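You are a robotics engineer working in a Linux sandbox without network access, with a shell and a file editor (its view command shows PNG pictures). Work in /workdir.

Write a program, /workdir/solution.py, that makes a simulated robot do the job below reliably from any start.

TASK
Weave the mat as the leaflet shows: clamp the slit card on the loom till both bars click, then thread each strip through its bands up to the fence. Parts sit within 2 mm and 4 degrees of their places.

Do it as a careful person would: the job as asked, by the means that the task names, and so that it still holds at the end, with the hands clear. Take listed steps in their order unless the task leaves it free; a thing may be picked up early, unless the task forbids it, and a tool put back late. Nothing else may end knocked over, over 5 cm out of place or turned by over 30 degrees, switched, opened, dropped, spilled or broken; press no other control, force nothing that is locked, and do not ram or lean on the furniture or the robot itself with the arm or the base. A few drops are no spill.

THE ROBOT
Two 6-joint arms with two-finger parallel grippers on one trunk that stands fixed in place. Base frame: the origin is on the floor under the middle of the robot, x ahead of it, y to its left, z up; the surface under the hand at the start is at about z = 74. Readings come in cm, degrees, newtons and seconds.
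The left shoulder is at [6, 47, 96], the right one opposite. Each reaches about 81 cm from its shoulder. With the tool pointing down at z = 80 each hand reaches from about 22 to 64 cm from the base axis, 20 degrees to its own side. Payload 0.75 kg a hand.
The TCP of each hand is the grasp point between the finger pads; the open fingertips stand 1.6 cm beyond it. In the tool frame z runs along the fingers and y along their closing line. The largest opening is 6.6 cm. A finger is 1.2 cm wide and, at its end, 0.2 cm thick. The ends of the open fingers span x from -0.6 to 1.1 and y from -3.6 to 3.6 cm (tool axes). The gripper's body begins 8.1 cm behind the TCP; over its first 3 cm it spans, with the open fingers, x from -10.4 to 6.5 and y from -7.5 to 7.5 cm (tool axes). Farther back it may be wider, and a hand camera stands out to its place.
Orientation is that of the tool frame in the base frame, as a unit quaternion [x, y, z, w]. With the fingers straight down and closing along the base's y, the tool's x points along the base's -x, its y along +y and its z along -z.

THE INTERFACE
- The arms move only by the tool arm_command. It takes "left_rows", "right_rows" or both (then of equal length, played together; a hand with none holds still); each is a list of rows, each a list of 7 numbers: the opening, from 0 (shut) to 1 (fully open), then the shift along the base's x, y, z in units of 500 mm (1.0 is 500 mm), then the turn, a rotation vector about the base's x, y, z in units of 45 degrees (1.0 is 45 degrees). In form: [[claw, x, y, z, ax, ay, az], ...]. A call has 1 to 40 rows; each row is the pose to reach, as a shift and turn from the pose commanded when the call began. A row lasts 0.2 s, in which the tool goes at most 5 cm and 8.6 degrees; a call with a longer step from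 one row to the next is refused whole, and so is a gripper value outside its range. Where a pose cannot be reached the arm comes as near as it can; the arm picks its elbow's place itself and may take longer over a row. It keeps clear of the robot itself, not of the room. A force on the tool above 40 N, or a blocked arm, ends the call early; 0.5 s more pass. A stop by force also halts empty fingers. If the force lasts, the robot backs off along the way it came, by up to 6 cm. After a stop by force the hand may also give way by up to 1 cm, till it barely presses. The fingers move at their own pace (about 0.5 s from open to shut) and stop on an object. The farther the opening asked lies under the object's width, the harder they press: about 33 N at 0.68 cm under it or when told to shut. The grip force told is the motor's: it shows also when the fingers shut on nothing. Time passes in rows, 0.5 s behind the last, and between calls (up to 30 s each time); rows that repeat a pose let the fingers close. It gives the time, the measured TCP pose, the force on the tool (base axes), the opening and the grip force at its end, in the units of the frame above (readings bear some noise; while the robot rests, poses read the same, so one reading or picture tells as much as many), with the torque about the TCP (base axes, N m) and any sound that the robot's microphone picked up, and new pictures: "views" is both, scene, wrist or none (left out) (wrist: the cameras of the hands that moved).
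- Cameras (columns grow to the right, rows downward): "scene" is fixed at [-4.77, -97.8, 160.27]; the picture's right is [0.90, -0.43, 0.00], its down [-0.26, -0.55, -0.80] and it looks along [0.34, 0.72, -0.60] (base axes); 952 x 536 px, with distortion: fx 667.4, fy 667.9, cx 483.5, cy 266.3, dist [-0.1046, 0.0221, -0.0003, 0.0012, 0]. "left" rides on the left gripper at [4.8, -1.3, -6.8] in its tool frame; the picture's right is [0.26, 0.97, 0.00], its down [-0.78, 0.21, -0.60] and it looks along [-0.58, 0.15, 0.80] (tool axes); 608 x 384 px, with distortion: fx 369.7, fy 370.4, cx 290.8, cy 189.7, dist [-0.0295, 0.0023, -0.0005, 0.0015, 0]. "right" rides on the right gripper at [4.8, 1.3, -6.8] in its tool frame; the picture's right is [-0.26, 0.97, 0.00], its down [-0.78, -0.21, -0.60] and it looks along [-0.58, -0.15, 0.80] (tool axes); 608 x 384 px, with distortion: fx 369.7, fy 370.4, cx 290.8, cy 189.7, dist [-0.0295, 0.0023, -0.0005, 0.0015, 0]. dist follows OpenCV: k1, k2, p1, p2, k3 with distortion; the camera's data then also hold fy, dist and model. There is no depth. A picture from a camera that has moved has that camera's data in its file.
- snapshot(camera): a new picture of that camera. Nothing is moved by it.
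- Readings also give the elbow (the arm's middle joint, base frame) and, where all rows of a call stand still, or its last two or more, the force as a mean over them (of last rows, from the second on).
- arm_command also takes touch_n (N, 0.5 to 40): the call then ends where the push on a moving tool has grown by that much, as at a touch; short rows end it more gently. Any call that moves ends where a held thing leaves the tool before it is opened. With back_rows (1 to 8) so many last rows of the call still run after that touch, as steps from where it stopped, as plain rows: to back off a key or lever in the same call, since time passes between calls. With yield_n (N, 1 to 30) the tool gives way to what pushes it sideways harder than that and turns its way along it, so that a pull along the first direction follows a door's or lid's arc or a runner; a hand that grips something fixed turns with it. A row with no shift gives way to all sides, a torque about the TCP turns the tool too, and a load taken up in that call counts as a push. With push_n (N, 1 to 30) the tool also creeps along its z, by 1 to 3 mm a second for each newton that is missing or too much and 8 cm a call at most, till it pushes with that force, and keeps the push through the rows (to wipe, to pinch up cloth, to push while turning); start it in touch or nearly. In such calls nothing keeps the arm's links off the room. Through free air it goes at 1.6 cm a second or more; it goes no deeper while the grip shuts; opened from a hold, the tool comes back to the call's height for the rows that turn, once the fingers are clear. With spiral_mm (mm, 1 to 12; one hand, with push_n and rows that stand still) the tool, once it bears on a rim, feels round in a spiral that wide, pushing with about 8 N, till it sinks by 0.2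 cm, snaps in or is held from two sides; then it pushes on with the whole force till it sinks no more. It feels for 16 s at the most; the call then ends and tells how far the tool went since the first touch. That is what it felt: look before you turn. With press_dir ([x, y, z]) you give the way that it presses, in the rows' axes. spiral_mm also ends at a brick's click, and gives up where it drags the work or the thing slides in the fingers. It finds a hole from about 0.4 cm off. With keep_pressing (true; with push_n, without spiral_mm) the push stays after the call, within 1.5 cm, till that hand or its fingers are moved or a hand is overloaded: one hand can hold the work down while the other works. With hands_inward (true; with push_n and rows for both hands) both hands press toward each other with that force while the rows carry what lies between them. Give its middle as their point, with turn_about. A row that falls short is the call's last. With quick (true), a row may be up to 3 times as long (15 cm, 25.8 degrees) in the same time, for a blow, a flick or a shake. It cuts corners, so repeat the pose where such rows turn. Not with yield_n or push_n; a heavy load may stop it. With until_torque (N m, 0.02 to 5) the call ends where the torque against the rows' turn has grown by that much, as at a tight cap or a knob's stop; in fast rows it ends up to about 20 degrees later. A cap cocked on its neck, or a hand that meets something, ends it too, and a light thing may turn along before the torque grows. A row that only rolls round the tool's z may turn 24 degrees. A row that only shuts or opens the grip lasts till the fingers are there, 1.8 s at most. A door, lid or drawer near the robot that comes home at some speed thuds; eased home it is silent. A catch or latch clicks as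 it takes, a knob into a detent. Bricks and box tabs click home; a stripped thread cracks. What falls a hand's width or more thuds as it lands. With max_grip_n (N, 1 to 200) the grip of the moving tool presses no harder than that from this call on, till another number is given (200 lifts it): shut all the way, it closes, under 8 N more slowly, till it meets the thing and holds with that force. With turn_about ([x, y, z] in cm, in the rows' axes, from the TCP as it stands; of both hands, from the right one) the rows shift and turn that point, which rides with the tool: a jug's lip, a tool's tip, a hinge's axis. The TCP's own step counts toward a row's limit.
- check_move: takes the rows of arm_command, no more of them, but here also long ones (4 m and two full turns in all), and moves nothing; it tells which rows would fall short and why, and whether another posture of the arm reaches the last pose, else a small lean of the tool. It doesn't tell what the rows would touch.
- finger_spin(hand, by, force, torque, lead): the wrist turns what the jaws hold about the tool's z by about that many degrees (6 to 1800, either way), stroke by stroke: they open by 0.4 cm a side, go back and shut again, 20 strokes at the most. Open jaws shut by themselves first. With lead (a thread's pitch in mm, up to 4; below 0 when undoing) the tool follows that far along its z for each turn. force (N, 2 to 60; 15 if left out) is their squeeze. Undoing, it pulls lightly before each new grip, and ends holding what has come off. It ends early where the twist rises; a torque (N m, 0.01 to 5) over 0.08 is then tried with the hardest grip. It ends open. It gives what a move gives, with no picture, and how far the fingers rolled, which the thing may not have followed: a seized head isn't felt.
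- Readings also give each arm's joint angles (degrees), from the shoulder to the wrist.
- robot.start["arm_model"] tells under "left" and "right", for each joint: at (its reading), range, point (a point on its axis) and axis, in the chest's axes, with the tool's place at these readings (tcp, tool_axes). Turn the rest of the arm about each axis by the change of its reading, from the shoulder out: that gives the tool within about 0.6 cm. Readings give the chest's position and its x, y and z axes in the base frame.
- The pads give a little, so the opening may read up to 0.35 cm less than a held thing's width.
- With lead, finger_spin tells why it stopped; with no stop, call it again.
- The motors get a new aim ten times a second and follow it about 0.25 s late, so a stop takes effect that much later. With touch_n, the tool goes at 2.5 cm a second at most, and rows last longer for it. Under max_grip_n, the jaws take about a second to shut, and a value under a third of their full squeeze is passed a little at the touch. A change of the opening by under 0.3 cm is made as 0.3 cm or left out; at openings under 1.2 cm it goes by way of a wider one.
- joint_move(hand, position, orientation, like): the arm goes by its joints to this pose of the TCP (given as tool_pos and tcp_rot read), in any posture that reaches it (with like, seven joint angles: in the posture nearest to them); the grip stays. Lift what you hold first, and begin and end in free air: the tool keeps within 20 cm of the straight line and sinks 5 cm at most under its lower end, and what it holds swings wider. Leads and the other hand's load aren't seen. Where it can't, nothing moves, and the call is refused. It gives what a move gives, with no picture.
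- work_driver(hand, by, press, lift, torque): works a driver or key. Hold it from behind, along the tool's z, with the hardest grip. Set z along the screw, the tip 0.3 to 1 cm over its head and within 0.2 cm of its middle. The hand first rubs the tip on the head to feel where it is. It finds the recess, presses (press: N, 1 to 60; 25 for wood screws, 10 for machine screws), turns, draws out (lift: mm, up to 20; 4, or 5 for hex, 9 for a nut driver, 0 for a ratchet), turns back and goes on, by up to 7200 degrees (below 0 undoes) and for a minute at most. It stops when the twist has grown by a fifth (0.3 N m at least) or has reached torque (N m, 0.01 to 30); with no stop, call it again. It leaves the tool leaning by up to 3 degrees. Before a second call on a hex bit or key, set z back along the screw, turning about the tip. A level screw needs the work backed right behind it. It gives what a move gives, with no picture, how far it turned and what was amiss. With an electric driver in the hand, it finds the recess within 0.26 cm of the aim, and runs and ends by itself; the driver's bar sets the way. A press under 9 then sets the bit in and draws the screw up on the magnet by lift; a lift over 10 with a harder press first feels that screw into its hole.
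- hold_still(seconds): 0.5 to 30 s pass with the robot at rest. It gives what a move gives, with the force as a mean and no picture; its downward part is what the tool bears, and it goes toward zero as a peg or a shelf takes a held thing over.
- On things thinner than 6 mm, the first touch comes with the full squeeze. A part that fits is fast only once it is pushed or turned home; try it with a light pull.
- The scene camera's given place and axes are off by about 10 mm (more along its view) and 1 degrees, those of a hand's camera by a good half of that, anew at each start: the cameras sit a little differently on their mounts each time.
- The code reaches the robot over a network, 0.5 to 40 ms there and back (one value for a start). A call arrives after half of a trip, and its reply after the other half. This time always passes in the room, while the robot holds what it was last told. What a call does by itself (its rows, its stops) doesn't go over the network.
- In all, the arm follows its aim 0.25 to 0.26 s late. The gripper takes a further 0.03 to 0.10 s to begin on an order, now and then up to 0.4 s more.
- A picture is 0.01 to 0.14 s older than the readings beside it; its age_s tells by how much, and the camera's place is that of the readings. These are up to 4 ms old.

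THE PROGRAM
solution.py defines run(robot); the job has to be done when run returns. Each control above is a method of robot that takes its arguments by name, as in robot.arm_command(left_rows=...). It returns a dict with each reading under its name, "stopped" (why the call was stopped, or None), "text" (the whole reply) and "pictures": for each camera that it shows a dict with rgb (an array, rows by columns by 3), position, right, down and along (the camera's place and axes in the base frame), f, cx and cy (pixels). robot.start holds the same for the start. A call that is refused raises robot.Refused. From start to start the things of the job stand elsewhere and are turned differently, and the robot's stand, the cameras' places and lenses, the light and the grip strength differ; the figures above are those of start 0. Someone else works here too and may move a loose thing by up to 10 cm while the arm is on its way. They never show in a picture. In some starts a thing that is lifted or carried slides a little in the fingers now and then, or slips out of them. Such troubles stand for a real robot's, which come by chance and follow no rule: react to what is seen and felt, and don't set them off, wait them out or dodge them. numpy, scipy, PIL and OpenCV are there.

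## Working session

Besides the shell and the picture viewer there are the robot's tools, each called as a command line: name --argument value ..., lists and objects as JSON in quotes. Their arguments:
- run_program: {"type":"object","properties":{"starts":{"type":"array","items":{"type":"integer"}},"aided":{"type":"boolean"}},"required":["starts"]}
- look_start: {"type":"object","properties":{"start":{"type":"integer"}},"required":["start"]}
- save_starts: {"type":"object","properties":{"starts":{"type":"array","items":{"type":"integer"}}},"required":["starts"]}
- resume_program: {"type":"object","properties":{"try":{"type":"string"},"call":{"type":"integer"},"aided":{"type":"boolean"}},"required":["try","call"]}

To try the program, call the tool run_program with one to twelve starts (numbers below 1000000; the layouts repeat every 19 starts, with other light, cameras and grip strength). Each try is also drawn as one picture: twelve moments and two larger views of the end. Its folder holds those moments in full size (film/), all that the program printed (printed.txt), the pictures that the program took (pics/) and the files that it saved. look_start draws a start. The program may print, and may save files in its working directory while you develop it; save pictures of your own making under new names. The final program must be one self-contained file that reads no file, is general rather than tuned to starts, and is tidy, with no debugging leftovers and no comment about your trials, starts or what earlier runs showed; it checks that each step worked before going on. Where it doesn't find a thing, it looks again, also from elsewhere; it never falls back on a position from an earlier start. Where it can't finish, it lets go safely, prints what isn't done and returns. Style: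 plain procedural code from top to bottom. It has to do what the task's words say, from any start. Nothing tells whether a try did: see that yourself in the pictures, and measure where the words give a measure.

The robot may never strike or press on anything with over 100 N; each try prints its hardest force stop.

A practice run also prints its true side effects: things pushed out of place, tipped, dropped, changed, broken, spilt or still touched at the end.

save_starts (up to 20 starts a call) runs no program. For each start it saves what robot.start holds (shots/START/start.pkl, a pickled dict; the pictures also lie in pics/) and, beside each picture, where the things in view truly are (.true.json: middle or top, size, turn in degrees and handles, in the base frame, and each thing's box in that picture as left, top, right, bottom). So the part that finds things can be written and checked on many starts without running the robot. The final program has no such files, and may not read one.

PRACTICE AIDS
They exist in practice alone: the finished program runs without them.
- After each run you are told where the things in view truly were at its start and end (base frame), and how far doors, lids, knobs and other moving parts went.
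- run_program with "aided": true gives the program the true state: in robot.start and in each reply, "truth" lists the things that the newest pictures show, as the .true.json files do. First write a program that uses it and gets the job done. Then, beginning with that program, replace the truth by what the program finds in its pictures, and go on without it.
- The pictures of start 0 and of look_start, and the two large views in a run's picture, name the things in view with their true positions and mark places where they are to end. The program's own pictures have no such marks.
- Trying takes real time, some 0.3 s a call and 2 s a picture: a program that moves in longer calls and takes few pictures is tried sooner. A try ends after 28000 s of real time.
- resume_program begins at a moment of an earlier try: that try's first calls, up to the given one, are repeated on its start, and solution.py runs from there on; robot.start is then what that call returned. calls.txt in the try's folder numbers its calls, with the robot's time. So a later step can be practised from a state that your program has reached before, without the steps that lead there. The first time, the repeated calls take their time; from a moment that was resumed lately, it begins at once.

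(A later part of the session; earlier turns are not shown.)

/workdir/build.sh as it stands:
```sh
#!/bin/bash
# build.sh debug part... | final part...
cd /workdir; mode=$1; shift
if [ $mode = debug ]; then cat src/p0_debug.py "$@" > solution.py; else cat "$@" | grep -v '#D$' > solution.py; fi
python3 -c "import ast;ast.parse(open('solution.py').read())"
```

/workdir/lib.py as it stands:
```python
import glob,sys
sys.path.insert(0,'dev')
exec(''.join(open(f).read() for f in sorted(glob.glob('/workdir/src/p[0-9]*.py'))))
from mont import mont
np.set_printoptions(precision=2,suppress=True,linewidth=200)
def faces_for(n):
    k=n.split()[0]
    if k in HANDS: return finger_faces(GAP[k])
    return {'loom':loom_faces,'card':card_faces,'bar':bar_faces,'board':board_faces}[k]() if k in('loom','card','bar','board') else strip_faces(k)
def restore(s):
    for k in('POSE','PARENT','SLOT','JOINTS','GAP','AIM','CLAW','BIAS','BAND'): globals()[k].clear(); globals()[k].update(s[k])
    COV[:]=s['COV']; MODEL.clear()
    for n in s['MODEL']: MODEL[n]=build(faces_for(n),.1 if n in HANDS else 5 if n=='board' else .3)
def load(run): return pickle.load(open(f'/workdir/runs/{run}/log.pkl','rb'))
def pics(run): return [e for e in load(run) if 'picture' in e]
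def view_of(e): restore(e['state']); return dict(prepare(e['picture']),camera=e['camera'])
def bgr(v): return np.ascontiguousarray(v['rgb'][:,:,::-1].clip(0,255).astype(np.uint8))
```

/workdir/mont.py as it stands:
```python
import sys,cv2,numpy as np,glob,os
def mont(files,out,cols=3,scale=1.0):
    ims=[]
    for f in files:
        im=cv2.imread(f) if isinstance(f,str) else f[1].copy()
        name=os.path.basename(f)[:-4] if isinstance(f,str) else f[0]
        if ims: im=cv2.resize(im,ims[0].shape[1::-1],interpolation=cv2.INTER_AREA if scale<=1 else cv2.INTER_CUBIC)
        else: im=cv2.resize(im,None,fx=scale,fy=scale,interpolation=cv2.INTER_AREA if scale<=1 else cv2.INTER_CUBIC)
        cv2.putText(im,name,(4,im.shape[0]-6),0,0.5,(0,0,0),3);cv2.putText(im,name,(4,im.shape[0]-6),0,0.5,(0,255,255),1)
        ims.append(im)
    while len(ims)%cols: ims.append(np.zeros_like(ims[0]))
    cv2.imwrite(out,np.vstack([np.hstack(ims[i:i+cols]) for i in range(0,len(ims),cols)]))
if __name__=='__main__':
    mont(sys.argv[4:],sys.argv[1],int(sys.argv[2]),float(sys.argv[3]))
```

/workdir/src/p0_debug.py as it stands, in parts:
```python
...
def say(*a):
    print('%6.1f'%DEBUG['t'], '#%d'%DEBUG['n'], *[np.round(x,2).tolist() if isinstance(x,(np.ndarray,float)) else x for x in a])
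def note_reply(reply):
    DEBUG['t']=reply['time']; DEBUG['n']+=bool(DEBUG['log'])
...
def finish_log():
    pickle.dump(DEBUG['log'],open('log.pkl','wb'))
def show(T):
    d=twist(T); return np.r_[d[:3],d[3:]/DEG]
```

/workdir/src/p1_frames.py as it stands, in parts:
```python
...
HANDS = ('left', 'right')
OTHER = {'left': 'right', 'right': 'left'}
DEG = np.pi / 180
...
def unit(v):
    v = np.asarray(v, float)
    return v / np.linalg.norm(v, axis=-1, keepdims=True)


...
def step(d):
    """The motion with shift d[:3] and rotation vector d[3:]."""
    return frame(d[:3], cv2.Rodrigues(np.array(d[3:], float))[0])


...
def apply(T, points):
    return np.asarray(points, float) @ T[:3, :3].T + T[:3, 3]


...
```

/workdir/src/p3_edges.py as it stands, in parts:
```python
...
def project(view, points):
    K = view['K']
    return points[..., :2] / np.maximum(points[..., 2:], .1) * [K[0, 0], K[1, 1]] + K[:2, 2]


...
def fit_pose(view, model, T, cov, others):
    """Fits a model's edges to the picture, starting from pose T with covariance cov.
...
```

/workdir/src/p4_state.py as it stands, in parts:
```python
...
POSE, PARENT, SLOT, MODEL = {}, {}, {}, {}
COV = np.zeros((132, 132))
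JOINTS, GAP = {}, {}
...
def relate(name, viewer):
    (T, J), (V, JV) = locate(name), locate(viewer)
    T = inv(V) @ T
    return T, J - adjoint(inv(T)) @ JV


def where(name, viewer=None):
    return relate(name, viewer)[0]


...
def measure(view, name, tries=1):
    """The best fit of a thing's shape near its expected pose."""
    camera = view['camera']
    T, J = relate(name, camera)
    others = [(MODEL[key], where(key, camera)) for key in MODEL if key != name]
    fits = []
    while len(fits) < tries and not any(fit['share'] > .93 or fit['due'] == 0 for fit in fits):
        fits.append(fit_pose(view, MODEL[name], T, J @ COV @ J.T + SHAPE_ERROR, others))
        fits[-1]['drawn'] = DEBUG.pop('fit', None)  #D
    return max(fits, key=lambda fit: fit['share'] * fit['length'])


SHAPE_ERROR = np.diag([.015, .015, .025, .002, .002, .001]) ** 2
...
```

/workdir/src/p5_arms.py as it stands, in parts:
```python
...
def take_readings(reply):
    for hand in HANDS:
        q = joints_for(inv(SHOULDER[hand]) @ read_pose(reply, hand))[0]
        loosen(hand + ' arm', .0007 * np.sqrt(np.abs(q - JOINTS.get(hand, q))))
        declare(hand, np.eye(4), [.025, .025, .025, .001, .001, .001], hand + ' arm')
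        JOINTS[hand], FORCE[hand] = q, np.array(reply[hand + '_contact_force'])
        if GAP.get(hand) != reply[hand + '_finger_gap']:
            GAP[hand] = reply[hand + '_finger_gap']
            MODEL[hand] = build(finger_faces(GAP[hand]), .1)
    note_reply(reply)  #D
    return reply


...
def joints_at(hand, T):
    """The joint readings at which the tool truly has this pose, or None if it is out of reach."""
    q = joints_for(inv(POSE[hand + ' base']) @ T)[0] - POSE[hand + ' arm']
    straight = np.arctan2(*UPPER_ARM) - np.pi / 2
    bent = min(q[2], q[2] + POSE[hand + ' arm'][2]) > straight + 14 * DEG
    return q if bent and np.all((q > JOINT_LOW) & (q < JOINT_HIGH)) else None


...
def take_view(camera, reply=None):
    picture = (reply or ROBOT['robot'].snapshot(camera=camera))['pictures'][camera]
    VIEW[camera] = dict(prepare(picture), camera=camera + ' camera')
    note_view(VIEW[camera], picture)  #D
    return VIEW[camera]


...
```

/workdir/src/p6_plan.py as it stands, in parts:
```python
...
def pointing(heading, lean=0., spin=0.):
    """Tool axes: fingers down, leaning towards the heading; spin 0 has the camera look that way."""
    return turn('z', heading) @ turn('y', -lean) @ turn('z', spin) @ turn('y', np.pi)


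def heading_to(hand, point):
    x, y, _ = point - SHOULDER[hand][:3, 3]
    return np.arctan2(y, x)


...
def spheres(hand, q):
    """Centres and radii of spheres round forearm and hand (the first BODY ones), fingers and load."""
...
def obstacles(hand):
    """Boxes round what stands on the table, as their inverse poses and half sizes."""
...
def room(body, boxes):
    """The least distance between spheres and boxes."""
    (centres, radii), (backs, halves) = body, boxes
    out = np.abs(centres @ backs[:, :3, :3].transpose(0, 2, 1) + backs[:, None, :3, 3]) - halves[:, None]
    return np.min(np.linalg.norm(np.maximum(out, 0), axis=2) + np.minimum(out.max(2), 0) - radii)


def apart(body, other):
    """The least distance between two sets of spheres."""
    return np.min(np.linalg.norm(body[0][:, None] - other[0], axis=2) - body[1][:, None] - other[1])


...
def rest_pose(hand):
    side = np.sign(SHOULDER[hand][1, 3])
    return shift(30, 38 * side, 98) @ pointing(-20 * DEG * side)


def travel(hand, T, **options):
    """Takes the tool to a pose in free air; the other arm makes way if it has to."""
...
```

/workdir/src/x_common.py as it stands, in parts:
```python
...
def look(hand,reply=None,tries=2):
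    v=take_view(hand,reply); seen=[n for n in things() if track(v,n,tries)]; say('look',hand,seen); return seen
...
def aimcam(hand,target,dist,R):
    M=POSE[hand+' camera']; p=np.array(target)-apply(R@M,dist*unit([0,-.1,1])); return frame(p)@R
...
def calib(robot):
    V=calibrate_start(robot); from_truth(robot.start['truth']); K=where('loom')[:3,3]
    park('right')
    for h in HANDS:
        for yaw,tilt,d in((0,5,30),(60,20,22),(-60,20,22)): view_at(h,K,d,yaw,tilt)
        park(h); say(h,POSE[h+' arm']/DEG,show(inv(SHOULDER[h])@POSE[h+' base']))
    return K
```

View /workdir/my/a.png

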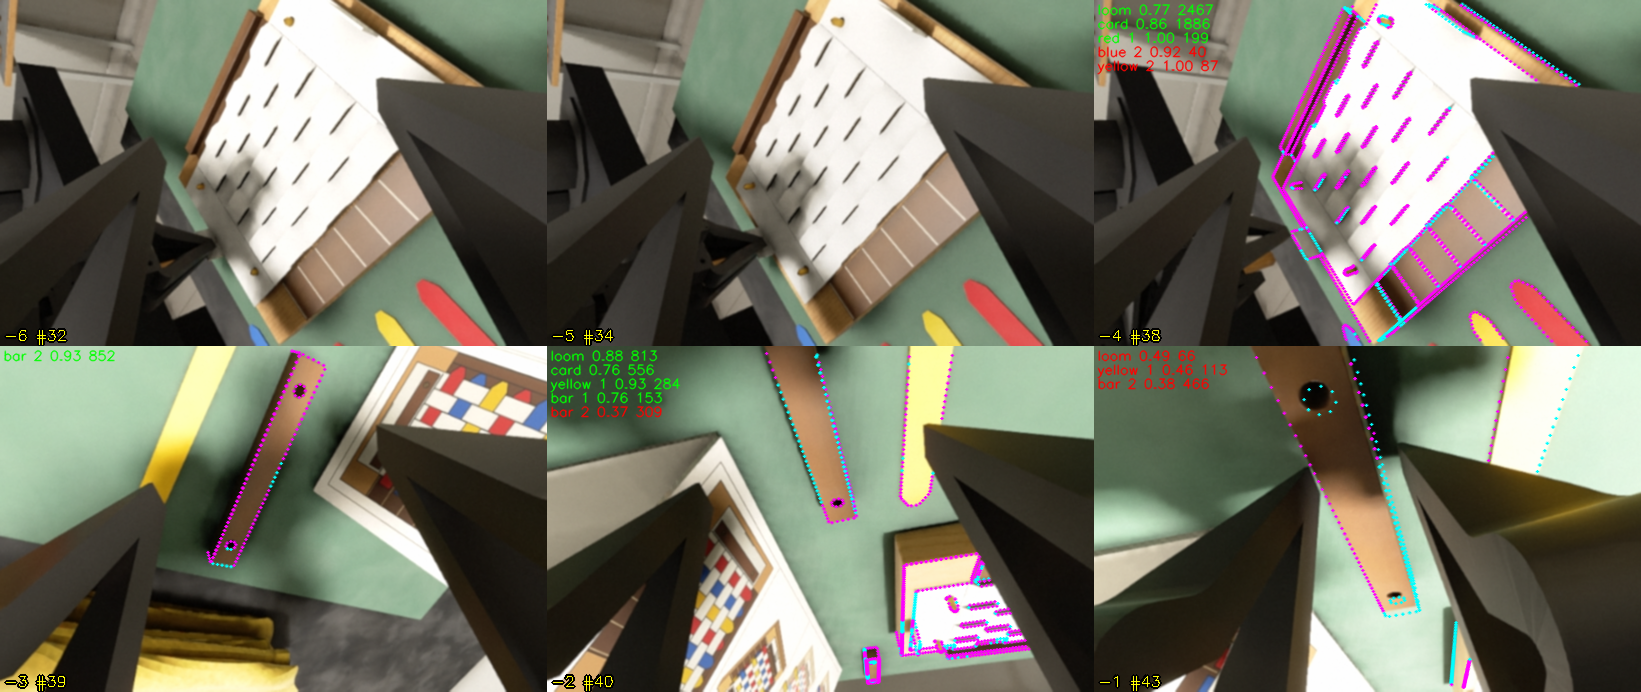

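```bash
cd /workdir; export OPENBLAS_NUM_THREADS=1; cat > t2.py <<'E'
from lib import *
P=pics('006_start7')
for i,e in enumerate(P[3:],3):
    v=view_of(e); cam=v['camera']
    for n in MODEL:
        if n in HANDS+('board',): continue
        T,J=relate(n,cam); others=[(MODEL[k],where(k,cam)) for k in MODEL if k!=n]; C=J@COV@J.T
        f=fit_pose(v,MODEL[n],T,C+np.diag([.2,.2,.2,.01,.01,.01])**2,others)
        if f['length']>300 and i>8: print(i,cam[0],n,'%.2f %d'%(f['share'],f['length']),show(step(f['d'])),np.sqrt(np.diag(C))/[1,1,1,DEG,DEG,DEG],show(where(n)@step(f['d'])))
E
python3 t2.py
```

```text
9 l card 0.98 1790 [-0.16 -0.04 -0.01  0.06  0.06 -0.02] [0.12 0.07 0.1  0.16 0.18 0.16] [45.33 24.58 74.93  0.14  0.06  1.98]
9 l bar 1 0.99 570 [-0.1  -0.02 -0.09 -0.02 -0.12 -0.01] [0.13 0.1  0.12 0.17 0.2  0.37] [60.86 24.61 74.8  -0.02 -0.14 -2.96]
9 l loom 0.82 1084 [-0.1  -0.1  -0.13  0.03 -0.17  0.  ] [0.12 0.07 0.1  0.13 0.15 0.11] [45.38  3.52 77.5   0.01 -0.11 -0.01]
10 l card 0.83 1051 [ 0.04  0.07  0.04  0.11 -0.35  0.24] [0.06 0.06 0.06 0.14 0.14 0.12] [45.5  24.68 74.99  0.19 -0.36  2.26]
10 l loom 0.69 988 [ 0.03  0.07  0.07 -0.19 -0.17 -0.25] [0.07 0.06 0.06 0.12 0.12 0.11] [45.51  3.68 77.7  -0.22 -0.11 -0.24]
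11 l card 0.84 816 [-0.02  0.05  0.07 -0.25 -0.47  0.13] [0.04 0.05 0.05 0.13 0.13 0.1 ] [45.45 24.66 75.02 -0.16 -0.5   2.16]
12 r card 0.76 776 [-0.06 -0.08  0.06  0.3   0.13 -0.19] [0.2  0.27 0.31 1.18 1.17 1.18] [45.51 24.46 79.93  0.34  0.01  1.82]
12 r loom 0.86 2919 [ 0.15  0.06  0.08 -0.48 -0.26 -0.04] [0.1  0.11 0.12 0.24 0.22 0.25] [45.64  3.68 77.71 -0.51 -0.21 -0.06]
13 r card 0.87 1992 [-0.15  0.08 -0.07 -0.29  0.43  0.61] [0.1  0.14 0.11 0.29 0.39 0.51] [45.17  3.64 79.89 -0.06  0.34 -0.1 ]
13 r loom 0.76 1750 [ 0.01  0.01  0.07 -0.36 -0.59 -0.09] [0.04 0.04 0.04 0.13 0.14 0.11] [45.5   3.62 77.7  -0.41 -0.55 -0.09]
14 r card 0.84 1881 [-0.03  0.   -0.03 -0.07  0.06  0.08] [0.05 0.06 0.06 0.19 0.19 0.16] [45.51  3.63 79.18 -0.13  0.28 -0.03]
14 r loom 0.78 1990 [ 0.    0.    0.02 -0.38 -0.34 -0.11] [0.04 0.04 0.04 0.11 0.12 0.09] [45.5   3.61 77.65 -0.43 -0.31 -0.11]
15 r card 0.86 1909 [ 0.01  0.09  0.05 -0.03 -0.08  0.33] [0.05 0.05 0.05 0.16 0.16 0.13] [45.47  3.54 78.75 -0.23  0.03 -0.07]
15 r loom 0.77 2203 [ 0.03  0.03  0.01 -0.46 -0.2  -0.12] [0.04 0.04 0.04 0.1  0.11 0.08] [45.53  3.64 77.63 -0.53 -0.17 -0.12]
16 r card 0.87 1898 [ 0.02  0.03 -0.01 -0.13  0.01  0.08] [0.05 0.05 0.05 0.16 0.16 0.13] [45.48  3.57 78.29 -0.26  0.03 -0.01]
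16 r loom 0.76 2262 [ 0.03  0.03  0.01 -0.47 -0.22 -0.13] [0.04 0.04 0.04 0.1  0.11 0.08] [45.53  3.63 77.63 -0.53 -0.19 -0.13]
17 r card 0.86 1862 [ 0.01  0.08 -0.01 -0.24  0.02  0.05] [0.05 0.05 0.05 0.16 0.16 0.13] [45.49  3.64 77.87 -0.46 -0.19 -0.05]
17 r loom 0.78 2464 [ 0.03  0.03  0.01 -0.42 -0.21 -0.11] [0.04 0.04 0.04 0.1  0.11 0.08] [45.53  3.64 77.63 -0.48 -0.18 -0.11]
18 r card 0.86 1888 [-0.02  0.05 -0.19  0.48  0.21 -0.05] [0.11 0.11 0.21 1.16 1.16 0.59] [45.46  3.62 77.69  0.26 -0.   -0.15]
18 r loom 0.80 2502 [ 0.02  0.01 -0.01 -0.45 -0.18 -0.1 ] [0.04 0.04 0.04 0.1  0.11 0.08] [45.52  3.62 77.61 -0.51 -0.15 -0.1 ]
19 r bar 2 0.95 852 [-0.21 -0.07 -0.3   0.09  0.11  0.03] [0.09 0.07 0.07 0.17 0.18 0.39] [ 60.76 -17.5   74.59   0.09   0.11   3.2 ]
20 r card 0.55 424 [ 0.11 -0.03 -0.24  0.05  0.2   0.04] [0.08 0.06 0.09 0.27 0.25 0.18] [45.59  3.57 77.49  0.26  0.21 -0.09]
20 r loom 0.87 799 [-0.07 -0.1  -0.28  0.28 -0.04 -0.07] [0.08 0.06 0.08 0.13 0.14 0.12] [45.44  3.51 77.35  0.18 -0.   -0.1 ]
21 r bar 2 0.53 642 [ 0.04 -0.25  0.07 -0.97 -0.45 -0.71] [0.05 0.05 0.06 0.15 0.18 0.17] [ 60.96 -17.66  74.97  -0.95  -0.48   2.4 ]
```

```bash
cd /workdir; export OPENBLAS_NUM_THREADS=1; python3 - <<'E'
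s=open('/workdir/src/p4_state.py').read()
s=s.replace("J @ COV @ J.T + SHAPE_ERROR, others))","2 * J @ COV @ J.T + 30 * SHAPE_ERROR, others))")
open('/workdir/src/p4_state.py','w').write(s)
s=open('/workdir/src/p5_arms.py').read()
s=s.replace(".0007 * np.sqrt",".002 * np.sqrt")
open('/workdir/src/p5_arms.py','w').write(s)
E
cat > src/x6.py <<'E'
def run(robot):
    try:
        K=calib(robot); rng=np.random.default_rng(int(K[0]*7+K[1]*3))
        for h in HANDS:
            Ts=[]; b=obstacles(h); o=spheres(OTHER[h],JOINTS[OTHER[h]]); s=1 if h=='left' else -1
            while len(Ts)<36:
                tg=K+[rng.uniform(-12,15),s*rng.uniform(-10,24),-1]
                R=pointing(heading_to(h,tg)+DEG*rng.uniform(-70,70),DEG*rng.uniform(0,50),DEG*rng.uniform(-150,150))
                T=aimcam(h,tg,rng.uniform(14,28),R); q=joints_at(h,T)
                if q is None or (T@POSE[h+' camera'])[2,2]>-.4 or room(spheres(h,q),b)<2.5 or apart(spheres(h,q),o)<5: continue
                Ts.append((q[5]+rng.normal()*.6,T))
            for _,T in sorted(Ts,key=lambda x:x[0]):
                try: look(h,travel(h,T,views='wrist'))
                except Trouble as t: say(t)
            travel(h,rest_pose(h))
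        take_view('scene')
    finally: finish_log()
E
./build.sh debug src/p[1-6]*.py src/x_common.py src/x_common2.py src/x6.py; time python3 fake.py 7 blind | grep -v look| cut -c1-200| tail -8
```

```text
   1.5 #3 view left [35.6, 10.55, 95.58] 5
   4.2 #4 view left [37.08, 3.65, 88.37] 20
   7.3 #5 view left [43.28, 12.85, 87.42] 20
  16.7 #7 left [0.0, 0.0, 0.0, 0.0, 0.0, 0.0] [0.0, 0.0, 0.0, 0.0, 0.0, 0.0]
  16.7 #7 view right [36.08, -3.96, 95.66] 5
  19.4 #8 view right [43.86, -5.78, 87.48] 20
  22.5 #9 view right [37.16, 2.97, 88.49] 20
  31.5 #11 right [0.0, 0.0, 0.0, 0.0, 0.0, 0.0] [0.0, 0.0, 0.0, 0.0, 0.0, 0.0]
real	0m1.443s
user	0m1.494s
sys	0m0.073s
```

run_program --starts '[7,1,18,9]' --aided true

```text
start 7: the program ran to its end; ended at 346 s after 89 calls; force stops 0; side effects: none; picture: runs/007_start7/film.png
truly, at the start (base frame, cm): slit card middle [45.5, 24.6, 75.9], turned -88.0 degrees; red card strip middle [46.4, -17.6, 75.9], turned -88.0 degrees; blue card strip middle [32.0, -17.6, 75.9], turned -90.0 degrees; yellow card strip middle [56.0, -17.6, 75.9], turned -92.0 degrees; red card strip middle [36.8, -17.6, 75.9], turned -88.0 degrees; blue card strip middle [28.3, -11.6, 75.9], turned -87.0 degrees; yellow card strip middle [41.6, -17.6, 75.9], turned -92.0 degrees; clamp bar middle [61.0, 24.6, 75.6], turned -93.0 degrees; clamp bar middle [61.0, -17.4, 75.6], turned -87.0 degrees; weaving loom middle [45.5, 3.1, 76.9], turned -90.0 degrees; yellow painting t-shirt middle [58.2, -37.5, 79.2], its own corners (two of the hem, then the upper outer ends) [[69.2, -35.0, 79.5], [68.9, -42.5, 78.9], [61.0, -44.2, 79.1], [61.2, -31.2, 79.2]], the middle of its top edge [69.3, -37.3, 79.1], 28% lying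 open; folded yellow t-shirt middle [59.0, -38.4, 77.1], turned -89.0 degrees; folded yellow t-shirt middle [60.0, -38.0, 75.0], turned -91.0 degrees; weaving board middle [56.5, 3.6, 74.4], turned -90.0 degrees; white wavy ring middle [54.0, -56.8, 74.5], turned -38.0 degrees
truly, at the end (base frame, cm): slit card middle [45.5, 24.6, 75.9], turned -88.0 degrees; red card strip middle [46.4, -17.6, 75.9], turned -88.0 degrees; blue card strip middle [32.0, -17.6, 75.9], turned -90.0 degrees; yellow card strip middle [56.0, -17.6, 75.9], turned -92.0 degrees; red card strip middle [36.8, -17.6, 75.9], turned -88.0 degrees; blue card strip middle [28.3, -11.6, 75.9], turned -87.0 degrees; yellow card strip middle [41.6, -17.6, 75.9], turned -92.0 degrees; clamp bar middle [61.0, 24.6, 75.6], turned -93.0 degrees; clamp bar middle [61.0, -17.4, 75.6], turned -87.0 degrees; yellow painting t-shirt middle [58.2, -37.5, 79.2], its own corners (two of the hem, then the upper outer ends) [[69.2, -35.0, 79.5], [68.9, -42.5, 78.9], [61.0, -44.2, 79.1], [61.2, -31.2, 79.2]], the middle of its top edge [69.3, -37.3, 79.1], 28% lying open; folded yellow t-shirt middle [59.0, -38.4, 77.1], turned -89.0 degrees; folded yellow t-shirt middle [60.0, -38.0, 75.0], turned -91.0 degrees; white wavy ring middle [54.0, -56.8, 74.5], turned -38.0 degrees; weaving loom middle [45.5, 3.1, 76.9], turned -90.0 degrees
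8 #52 look right ['loom', 'card', 'red 1', 'yellow 1', 'red 2', 'blue 2', 'yellow 2', 'bar 2']
 209.8 #53 look right ['red 1', 'blue 1', 'red 2', 'blue 2']
 215.6 #54 look right ['loom', 'card', 'blue 1', 'red 2', 'blue 2']
 218.5 #55 look right ['loom', 'blue 1', 'red 2', 'blue 2', 'yellow 2']
 222.2 #56 look right ['loom', 'blue 1', 'yellow 1', 'red 2', 'blue 2', 'yellow 2', 'bar 2']
 225.3 #57 look right ['loom', 'card', 'red 1', 'yellow 2']
 231.1 #58 look right ['loom', 'card', 'red 1', 'yellow 2']
 233.9 #59 look right ['loom', 'yellow 1', 'bar 2']
 238.3 #60 look right ['loom', 'card', 'red 1', 'blue 1', 'red 2', 'blue 2', 'yellow 2']
 240.8 #61 look right ['loom', 'red 1', 'blue 1', 'red 2', 'blue 2', 'yellow 2']
 244.3 #62 look right ['loom', 'red 1', 'blue 1', 'red 2', 'blue 2', 'yellow 2']
 249.4 #63 look right ['loom', 'card', 'red 1', 'yellow 2', 'bar 2']
 255.0 #64 look right ['loom', 'card', 'red 1', 'blue 1', 'red 2', 'yellow 2']
 259.6 #65 look right ['loom', 'card']
 262.7 #66 look right ['loom', 'red 1', 'yellow 1', 'bar 2']
 266.9 #67 look right ['loom', 'card', 'bar 1']
 269.5 #68 look right ['loom', 'red 1', 'yellow 1', 'yellow 2', 'bar 1', 'bar 2']
 272.8 #69 look right ['loom', 'card', 'blue 2']
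 276.7 #70 look right ['loom', 'red 1', 'blue 1', 'yellow 1', 'yellow 2', 'bar 2']
 280.0 #71 look right ['loom', 'card', 'bar 1']
 284.9 #72 look right ['red 1', 'yellow 1', 'bar 2']
 288.7 #73 look right ['loom', 'blue 1', 'yellow 1', 'red 2', 'yellow 2', 'bar 2']
 291.4 #74 look right ['loom', 'red 1', 'blue 1', 'yellow 1', 'red 2', 'blue 2', 'yellow 2', 'bar 1', 'bar 2']
 293.9 #75 look right ['loom', 'card', 'bar 1']
 296.7 #76 look right ['loom', 'yellow 1', 'bar 2']
 299.8 #77 look right ['loom', 'red 1', 'yellow 1', 'bar 2']
 305.5 #78 look right ['loom', 'blue 1', 'yellow 1', 'red 2', 'blue 2', 'yellow 2']
 314.8 #80 look right ['loom', 'red 1', 'yellow 1', 'red 2', 'yellow 2', 'bar 2']
 319.7 #81 look right ['loom', 'red 1', 'yellow 1', 'yellow 2', 'bar 2']
 323.4 #82 look right ['loom', 'red 1', 'blue 1', 'yellow 1', 'red 2', 'yellow 2', 'bar 2']
 326.4 #83 look right ['red 1', 'red 2', 'yellow 2', 'bar 2']
 328.7 #84 look right ['red 1', 'blue 1', 'red 2', 'blue 2', 'yellow 2']
 333.1 #85 look right ['loom', 'card', 'red 1', 'yellow 1', 'yellow 2', 'bar 1', 'bar 2']
 336.5 #86 look right ['loom', 'red 1', 'blue 1', 'yellow 1', 'red 2', 'blue 2', 'yellow 2', 'bar 2']
 339.7 #87 look right ['loom', 'red 1', 'yellow 1', 'yellow 2']

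start 1: the program ran to its end; ended at 316 s after 88 calls; force stops 0; side effects: none; picture: runs/007_start1/film.png
truly, at the start (base frame, cm): slit card middle [45.5, 19.6, 75.9], turned -88.0 degrees; red card strip middle [46.4, -22.6, 75.9], turned -88.0 degrees; blue card strip middle [29.0, -10.7, 75.9], turned 91.0 degrees; yellow card strip middle [56.0, -22.6, 75.9], turned -92.0 degrees; red card strip middle [36.8, -22.6, 75.9], turned -88.0 degrees; blue card strip middle [51.2, -22.6, 75.9], turned -90.0 degrees; yellow card strip middle [41.6, -22.6, 75.9], turned -92.0 degrees; clamp bar middle [61.0, 19.6, 75.6], turned -93.0 degrees; clamp bar middle [61.0, -22.4, 75.6], turned -87.0 degrees; weaving loom middle [45.5, -1.9, 76.9], turned -90.0 degrees; weaving board middle [56.5, -1.4, 74.4], turned -90.0 degrees; mat leaflet middle [74.9, -1.4, 88.2], turned -90.0 degrees
truly, at the end (base frame, cm): slit card middle [38.6, 20.6, 75.9], turned -90.0 degrees; red card strip middle [46.4, -22.6, 75.9], turned -88.0 degrees; blue card strip middle [29.0, -10.7, 75.9], turned 91.0 degrees; yellow card strip middle [56.0, -22.6, 75.9], turned -92.0 degrees; red card strip middle [36.8, -22.6, 75.9], turned -88.0 degrees; blue card strip middle [51.2, -22.6, 75.9], turned -90.0 degrees; yellow card strip middle [41.6, -22.6, 75.9], turned -92.0 degrees; clamp bar middle [61.0, 19.6, 75.6], turned -93.0 degrees; clamp bar middle [61.0, -22.4, 75.6], turned -87.0 degrees; yellow painting t-shirt middle [58.2, -42.5, 79.2], its own corners (two of the hem, then the upper outer ends) [[69.2, -40.0, 79.5], [68.9, -47.5, 78.9], [61.0, -49.2, 79.1], [61.3, -36.2, 79.2]], the middle of its top edge [69.3, -42.3, 79.1], 28% lying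 open; folded yellow t-shirt middle [59.0, -43.4, 77.1], turned -89.0 degrees; folded yellow t-shirt middle [60.0, -43.0, 75.0], turned -91.0 degrees; white wavy ring middle [54.0, -61.7, 74.5], turned -38.0 degrees; weaving loom middle [45.5, -1.9, 76.9], turned -90.0 degrees
.4 #46 look left ['loom']
 169.6 #47 look left ['loom', 'red 1', 'blue 2']
 173.8 #48 look left []
 188.8 #52 look right ['loom', 'blue 1', 'red 2']
 192.1 #53 look right ['red 1', 'blue 2', 'bar 2']
 196.1 #54 look right ['loom', 'red 1', 'blue 1', 'yellow 1', 'red 2', 'blue 2', 'yellow 2']
 200.3 #55 look right ['loom', 'blue 1', 'red 2', 'yellow 2']
 203.8 #56 look right ['loom', 'red 1', 'red 2', 'yellow 2']
 203.8 #56 the right arm does not reach
 206.6 #57 look right ['loom', 'red 1', 'yellow 1', 'blue 2', 'yellow 2', 'bar 2']
 209.8 #58 look right ['loom', 'blue 1', 'red 2', 'yellow 2']
 213.4 #59 look right ['loom', 'blue 1']
 215.8 #60 look right ['loom', 'yellow 1', 'red 2', 'blue 2', 'yellow 2']
 218.2 #61 look right ['loom', 'red 1', 'blue 1', 'yellow 2']
 223.3 #62 look right ['loom', 'yellow 1', 'red 2', 'blue 2', 'yellow 2', 'bar 2']
 227.4 #63 look right ['loom', 'red 1', 'blue 1', 'red 2', 'yellow 2']
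 230.0 #64 look right ['loom', 'blue 1', 'red 2', 'yellow 2']
 234.5 #65 look right ['loom', 'bar 1']
 237.9 #66 look right ['loom', 'red 1', 'yellow 1', 'blue 2', 'yellow 2', 'bar 2']
 241.0 #67 look right ['loom', 'blue 1', 'red 2', 'yellow 2']
 245.2 #68 look right ['loom', 'yellow 1', 'blue 2', 'bar 2']
 249.0 #69 look right ['loom', 'bar 1']
 253.3 #70 look right ['loom', 'red 1', 'yellow 1', 'red 2', 'blue 2', 'yellow 2', 'bar 2']
 257.8 #71 look right ['loom', 'yellow 1', 'blue 2', 'bar 2']
 260.3 #72 look right ['loom', 'yellow 2']
 263.0 #73 look right ['loom', 'yellow 1']
 266.4 #74 look right ['loom', 'red 1', 'yellow 1', 'red 2', 'blue 2', 'yellow 2', 'bar 2']
 268.6 #75 look right ['red 1', 'yellow 1', 'blue 2', 'yellow 2', 'bar 2']
 271.2 #76 look right ['loom', 'red 1', 'yellow 1', 'red 2', 'blue 2', 'yellow 2', 'bar 2']
 275.4 #77 look right ['loom', 'red 1', 'yellow 1', 'red 2', 'blue 2', 'yellow 2', 'bar 2']
 279.4 #78 look right ['red 1', 'yellow 1', 'red 2', 'blue 2', 'yellow 2']
 281.9 #79 look right ['yellow 1', 'bar 2']
 287.0 #80 look right ['loom', 'blue 1', 'red 2', 'yellow 2']
 292.4 #81 look right ['loom', 'blue 1', 'bar 2']
 296.5 #82 look right ['loom', 'red 1', 'blue 1', 'yellow 1', 'red 2', 'blue 2', 'yellow 2', 'bar 2']
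 300.0 #83 look right ['red 1', 'yellow 1', 'blue 2', 'yellow 2', 'bar 2']
 302.7 #84 look right ['loom', 'yellow 1', 'blue 2', 'yellow 2', 'bar 2']
 306.5 #85 look right ['blue 1', 'red 2', 'yellow 2']
 308.8 #86 look right ['loom', 'red 1', 'yellow 1', 'red 2', 'blue 2', 'yellow 2', 'bar 2']

start 18: the program ran to its end; ended at 329 s after 91 calls; force stops 0; side effects: none; picture: runs/007_start18/film.png
truly, at the start (base frame, cm): slit card middle [40.5, 14.6, 75.9], turned -88.0 degrees; red card strip middle [41.4, -27.6, 75.9], turned -88.0 degrees; blue card strip middle [27.0, -27.6, 75.9], turned -90.0 degrees; yellow card strip middle [51.0, -27.6, 75.9], turned -92.0 degrees; red card strip middle [31.8, -27.6, 75.9], turned -88.0 degrees; blue card strip middle [46.2, -27.6, 75.9], turned -90.0 degrees; yellow card strip middle [36.6, -27.6, 75.9], turned -92.0 degrees; clamp bar middle [56.0, 14.6, 75.6], turned -93.0 degrees; clamp bar middle [56.0, -27.4, 75.6], turned -87.0 degrees; weaving loom middle [40.5, -6.9, 76.9], turned -90.0 degrees; weaving board middle [51.5, -6.4, 74.4], turned -90.0 degrees; yellow painting t-shirt middle [53.2, -47.5, 79.2], its own corners (two of the hem, then the upper outer ends) [[64.2, -45.0, 79.5], [63.9, -52.5, 78.9], [56.0, -54.2, 79.1], [56.2, -41.2, 79.2]], the middle of its top edge [64.3, -47.3, 79.1], 28% lying open; folded yellow t-shirt middle [54.0, -48.4, 77.1], turned -89.0 degrees; folded yellow t-shirt middle [55.0, -48.0, 75.0], turned -91.0 degrees; mat leaflet middle [69.9, -6.4, 88.2], turned -90.0 degrees
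truly, at the end (base frame, cm): slit card middle [40.5, 14.6, 75.9], turned -88.0 degrees; red card strip middle [41.4, -27.6, 75.9], turned -88.0 degrees; blue card strip middle [27.0, -27.6, 75.9], turned -90.0 degrees; yellow card strip middle [51.0, -27.6, 75.9], turned -92.0 degrees; red card strip middle [31.8, -27.6, 75.9], turned -88.0 degrees; blue card strip middle [46.2, -27.6, 75.9], turned -90.0 degrees; yellow card strip middle [36.6, -27.6, 75.9], turned -92.0 degrees; clamp bar middle [56.0, -27.4, 75.6], turned -87.0 degrees; yellow painting t-shirt middle [53.2, -47.5, 79.2], its own corners (two of the hem, then the upper outer ends) [[64.2, -45.0, 79.5], [63.9, -52.5, 78.9], [56.0, -54.2, 79.1], [56.2, -41.2, 79.2]], the middle of its top edge [64.3, -47.3, 79.1], 28% lying open; folded yellow t-shirt middle [54.0, -48.4, 77.1], turned -89.0 degrees; folded yellow t-shirt middle [55.0, -48.0, 75.0], turned -91.0 degrees; weaving loom middle [40.5, -6.9, 76.9], turned -90.0 degrees; white wavy ring middle [49.0, -66.8, 74.5], turned -38.0 degrees; weaving board middle [51.5, -6.4, 74.4], turned -90.0 degrees
]
 199.7 #54 look right ['loom', 'red 1', 'yellow 1', 'blue 2', 'bar 2']
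 203.5 #55 look right ['loom', 'card', 'red 1', 'blue 1', 'red 2', 'blue 2', 'yellow 2']
 205.6 #56 look right ['loom', 'card', 'red 1', 'yellow 1', 'blue 2', 'bar 2']
 209.3 #57 look right ['loom', 'card']
 214.7 #58 look right ['loom', 'card', 'red 1', 'yellow 1', 'blue 2', 'yellow 2', 'bar 2']
 217.6 #59 look right ['loom', 'card', 'red 1', 'red 2', 'blue 2', 'yellow 2', 'bar 1']
 221.1 #60 look right ['loom', 'card', 'bar 1']
 224.7 #61 look right ['loom', 'card', 'red 1', 'blue 1', 'yellow 1', 'red 2', 'blue 2', 'yellow 2', 'bar 2']
 227.6 #62 look right ['loom', 'card']
 230.1 #63 look right ['loom', 'card']
 233.6 #64 look right ['loom', 'card']
 237.0 #65 look right ['loom', 'card', 'red 1', 'yellow 1', 'red 2', 'blue 2', 'yellow 2', 'bar 1', 'bar 2']
 238.9 #66 look right ['loom', 'card', 'red 1', 'blue 1', 'yellow 1', 'red 2', 'blue 2', 'yellow 2', 'bar 2']
 241.9 #67 look right ['loom', 'card']
 244.6 #68 look right ['loom', 'red 1', 'yellow 1', 'red 2', 'blue 2', 'yellow 2', 'bar 2']
 247.4 #69 look right ['loom', 'card', 'red 1', 'blue 1', 'red 2', 'yellow 2', 'bar 1']
 251.8 #70 look right ['loom', 'card', 'bar 1']
 254.9 #71 look right ['loom', 'card', 'red 1', 'blue 2', 'yellow 2']
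 259.7 #72 look right ['loom', 'yellow 1', 'blue 2', 'bar 2']
 271.3 #74 look right ['loom', 'card']
 275.4 #75 look right ['loom', 'card', 'bar 1']
 281.6 #76 look right ['loom', 'card', 'bar 1']
 284.6 #77 look right ['loom', 'card', 'red 1', 'yellow 1', 'blue 2', 'yellow 2', 'bar 2']
 286.9 #78 look right ['loom']
 289.4 #79 look right ['loom', 'yellow 1', 'blue 2', 'yellow 2', 'bar 2']
 294.9 #80 look right ['loom', 'red 1', 'yellow 1', 'blue 2', 'bar 2']
 298.1 #81 look right ['loom', 'red 1', 'blue 1', 'yellow 1', 'red 2', 'blue 2', 'yellow 2', 'bar 1']
 302.8 #82 look right ['loom', 'red 1', 'blue 1', 'yellow 1', 'blue 2', 'yellow 2', 'bar 2']
 307.0 #83 look right ['loom', 'card', 'yellow 1', 'bar 1', 'bar 2']
 310.7 #84 look right ['loom', 'red 1', 'yellow 1', 'blue 2', 'yellow 2', 'bar 2']
 313.7 #85 look right ['loom', 'red 1', 'yellow 2']
 315.5 #86 look right ['loom', 'red 1', 'blue 1', 'yellow 1', 'red 2', 'blue 2', 'yellow 2']
 317.9 #87 look right ['loom', 'card', 'red 1', 'yellow 1', 'blue 2', 'yellow 2', 'bar 2']
 320.1 #88 look right ['loom', 'red 1', 'yellow 1', 'blue 2', 'bar 2']
 323.1 #89 look right ['loom', 'red 1', 'yellow 1', 'red 2', 'blue 2', 'yellow 2', 'bar 2']

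start 9: the program ran to its end; ended at 293 s after 87 calls; force stops 0; side effects: none; picture: runs/007_start9/film.png
truly, at the start (base frame, cm): slit card middle [50.5, 24.6, 75.9], turned -88.0 degrees; red card strip middle [31.1, -13.8, 75.5], turned 97.0 degrees; blue card strip middle [37.0, -17.6, 75.9], turned -90.0 degrees; yellow card strip middle [61.0, -17.6, 75.9], turned -92.0 degrees; red card strip middle [39.9, -24.4, 75.9], turned -90.0 degrees; blue card strip middle [56.2, -17.6, 75.9], turned -90.0 degrees; yellow card strip middle [46.6, -17.6, 75.9], turned -92.0 degrees; clamp bar middle [66.0, 24.6, 75.6], turned -93.0 degrees; clamp bar middle [66.0, -17.4, 75.6], turned -87.0 degrees; weaving loom middle [50.5, 3.1, 76.9], turned -90.0 degrees; weaving board middle [61.5, 3.6, 74.4], turned -90.0 degrees; yellow painting t-shirt middle [63.2, -37.5, 79.2], its own corners (two of the hem, then the upper outer ends) [[74.2, -35.0, 79.5], [73.9, -42.5, 78.9], [66.0, -44.2, 79.1], [66.2, -31.2, 79.2]], the middle of its top edge [74.3, -37.3, 79.1], 28% lying open
truly, at the end (base frame, cm): slit card middle [50.5, 24.6, 75.9], turned -88.0 degrees; red card strip middle [31.1, -13.8, 75.5], turned 97.0 degrees; blue card strip middle [37.0, -17.6, 75.9], turned -90.0 degrees; yellow card strip middle [61.0, -17.6, 75.9], turned -92.0 degrees; red card strip middle [39.9, -24.4, 75.9], turned -90.0 degrees; blue card strip middle [53.3, -18.1, 75.9], turned -91.0 degrees; yellow card strip middle [46.6, -17.6, 75.9], turned -92.0 degrees; clamp bar middle [66.0, 24.6, 75.6], turned -93.0 degrees; clamp bar middle [66.0, -17.4, 75.6], turned -87.0 degrees; yellow painting t-shirt middle [63.2, -37.5, 79.2], its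 own corners (two of the hem, then the upper outer ends) [[74.2, -35.0, 79.5], [73.9, -42.5, 78.9], [66.0, -44.2, 79.1], [66.2, -31.2, 79.2]], the middle of its top edge [74.3, -37.3, 79.1], 28% lying open; folded yellow t-shirt middle [64.0, -38.4, 77.1], turned -89.0 degrees; folded yellow t-shirt middle [65.0, -38.0, 75.0], turned -91.0 degrees; white wavy ring middle [59.0, -56.8, 74.5], turned -38.0 degrees
', 'red 2']
 127.2 #39 look left ['loom', 'card', 'yellow 1', 'blue 2']
 129.6 #40 look left ['loom', 'card']
 131.4 #41 look left ['loom', 'card']
 134.0 #42 look left ['loom', 'red 2', 'yellow 2']
 136.3 #43 look left ['loom', 'card', 'red 1', 'blue 1', 'yellow 1', 'blue 2', 'bar 2']
 140.3 #44 look left ['loom', 'card']
 144.0 #45 look left ['loom', 'card', 'bar 2']
 146.7 #46 look left ['loom', 'yellow 1', 'yellow 2']
 149.9 #47 look left ['loom', 'card']
 162.8 #50 look right ['loom', 'card']
 165.4 #51 look right ['loom', 'card']
 168.9 #52 look right ['loom', 'yellow 2']
 172.0 #53 look right ['loom', 'card', 'yellow 1', 'blue 2', 'bar 2']
 175.6 #54 look right ['loom', 'blue 1', 'red 2', 'yellow 2']
 183.4 #55 look right ['loom', 'card']
 185.7 #56 look right ['loom', 'card', 'blue 1', 'red 2', 'yellow 2', 'bar 1']
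 188.3 #57 look right ['loom', 'yellow 1', 'bar 2']
 190.7 #58 look right ['loom', 'card']
 193.2 #59 look right ['loom', 'yellow 1', 'yellow 2', 'bar 2']
 195.5 #60 look right ['loom', 'card', 'yellow 1', 'bar 1', 'bar 2']
 201.6 #61 look right ['loom', 'yellow 1', 'yellow 2', 'bar 2']
 207.8 #62 look right ['loom', 'card']
 212.5 #63 look right ['loom', 'card', 'blue 1', 'yellow 1', 'yellow 2', 'bar 1', 'bar 2']
 216.5 #64 look right ['loom', 'card', 'bar 1']
 221.2 #65 look right ['loom', 'yellow 1', 'bar 2']
 224.2 #66 look right ['loom', 'blue 1', 'yellow 1', 'red 2', 'yellow 2', 'bar 2']
 227.6 #67 look right ['loom', 'yellow 1', 'yellow 2', 'bar 1', 'bar 2']
 230.1 #68 look right ['loom', 'card', 'yellow 1', 'bar 1', 'bar 2']
 233.8 #69 look right ['loom', 'yellow 1', 'yellow 2']
 236.0 #70 look right ['loom', 'card']
 238.5 #71 look right ['loom', 'bar 2']
 241.4 #72 look right ['loom', 'card', 'bar 1']
 245.8 #73 look right ['loom', 'card', 'blue 1', 'red 2', 'yellow 2', 'bar 1', 'bar 2']
 250.7 #74 look right ['loom', 'card', 'blue 1']
 255.7 #75 look right ['loom', 'blue 1', 'red 2', 'bar 2']
 259.2 #76 look right ['yellow 1', 'bar 2']
 263.1 #77 look right ['loom', 'bar 2']
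 265.7 #78 look right ['loom', 'yellow 1', 'yellow 2', 'bar 2']
 268.6 #79 look right ['loom', 'card', 'red 1', 'blue 1', 'bar 1', 'bar 2']
 271.2 #80 look right ['loom', 'yellow 2', 'bar 1']
 274.7 #81 look right ['loom', 'yellow 1', 'bar 2']
 278.3 #82 look right ['loom', 'yellow 1', 'yellow 2', 'bar 2']
 281.6 #83 look right ['loom', 'card', 'bar 2']
 285.7 #84 look right ['loom', 'yellow 2', 'bar 2']
 288.6 #85 look right ['loom', 'yellow 1', 'bar 2']
```

```bash
cd /workdir; ls runs
```

```text
002_start7
003_start2
003_start7
004_start17
004_start8
005_start7
006_start7
007_start1
007_start18
007_start7
007_start9
```

```bash
cd /workdir; export OPENBLAS_NUM_THREADS=1; python3 - <<'E'
s=open('/workdir/src/p0_debug.py').read()
s=s.replace("for x in a])\ndef note_reply","for x in a],file=open('said.txt','a') if not os.path.exists('fake.py') else None)\ndef note_reply")
open('/workdir/src/p0_debug.py','w').write(s)
E
cat > t2.py <<'E'
from lib import *
out=[]
C=[]
for run in('007_start7','007_start18'):
    for e in pics(run)[3:-1]:
        restore(e['state']); K=dict(K=np.array([[370,0,290],[0,370,190],[0,0,1.]]),size=np.array([608,384]))
        for n,p in(('card',(0,-6,.3)),('card',(0,6,.3)),('loom',(-6,-10.5,-1)),('loom',(6,-10.5,-1)),('red 1',(0,7.5,0)),('yellow 2',(0,7.5,0)),('red 1',(0,-7.5,1)),('bar 2',(0,5,.7))):
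            T=where(n,e['camera']); P=apply(T,p); px=project(K,P); el=-T[:3,2]@unit(P)
            if P[2]>0 and 190<px[0]<400 and 50<px[1]<330: C.append((n[:3]+str(p[1]<0 and n[0]=='r'),P[2]*(1+el),e,px))
for k in sorted({c[0] for c in C}):
    for c in sorted([c for c in C if c[0]==k],key=lambda c:c[1])[:2]:
        x,y=c[3].astype(int); im=c[2]['picture']['rgb'][y-45:y+45,x-65:x+65,::-1]; out.append((k,cv2.resize(im,None,fx=4,fy=4,interpolation=cv2.INTER_CUBIC)))
mont(out,'my/a.png',3,1)
E
python3 t2.py
```

```text
(no output)
```

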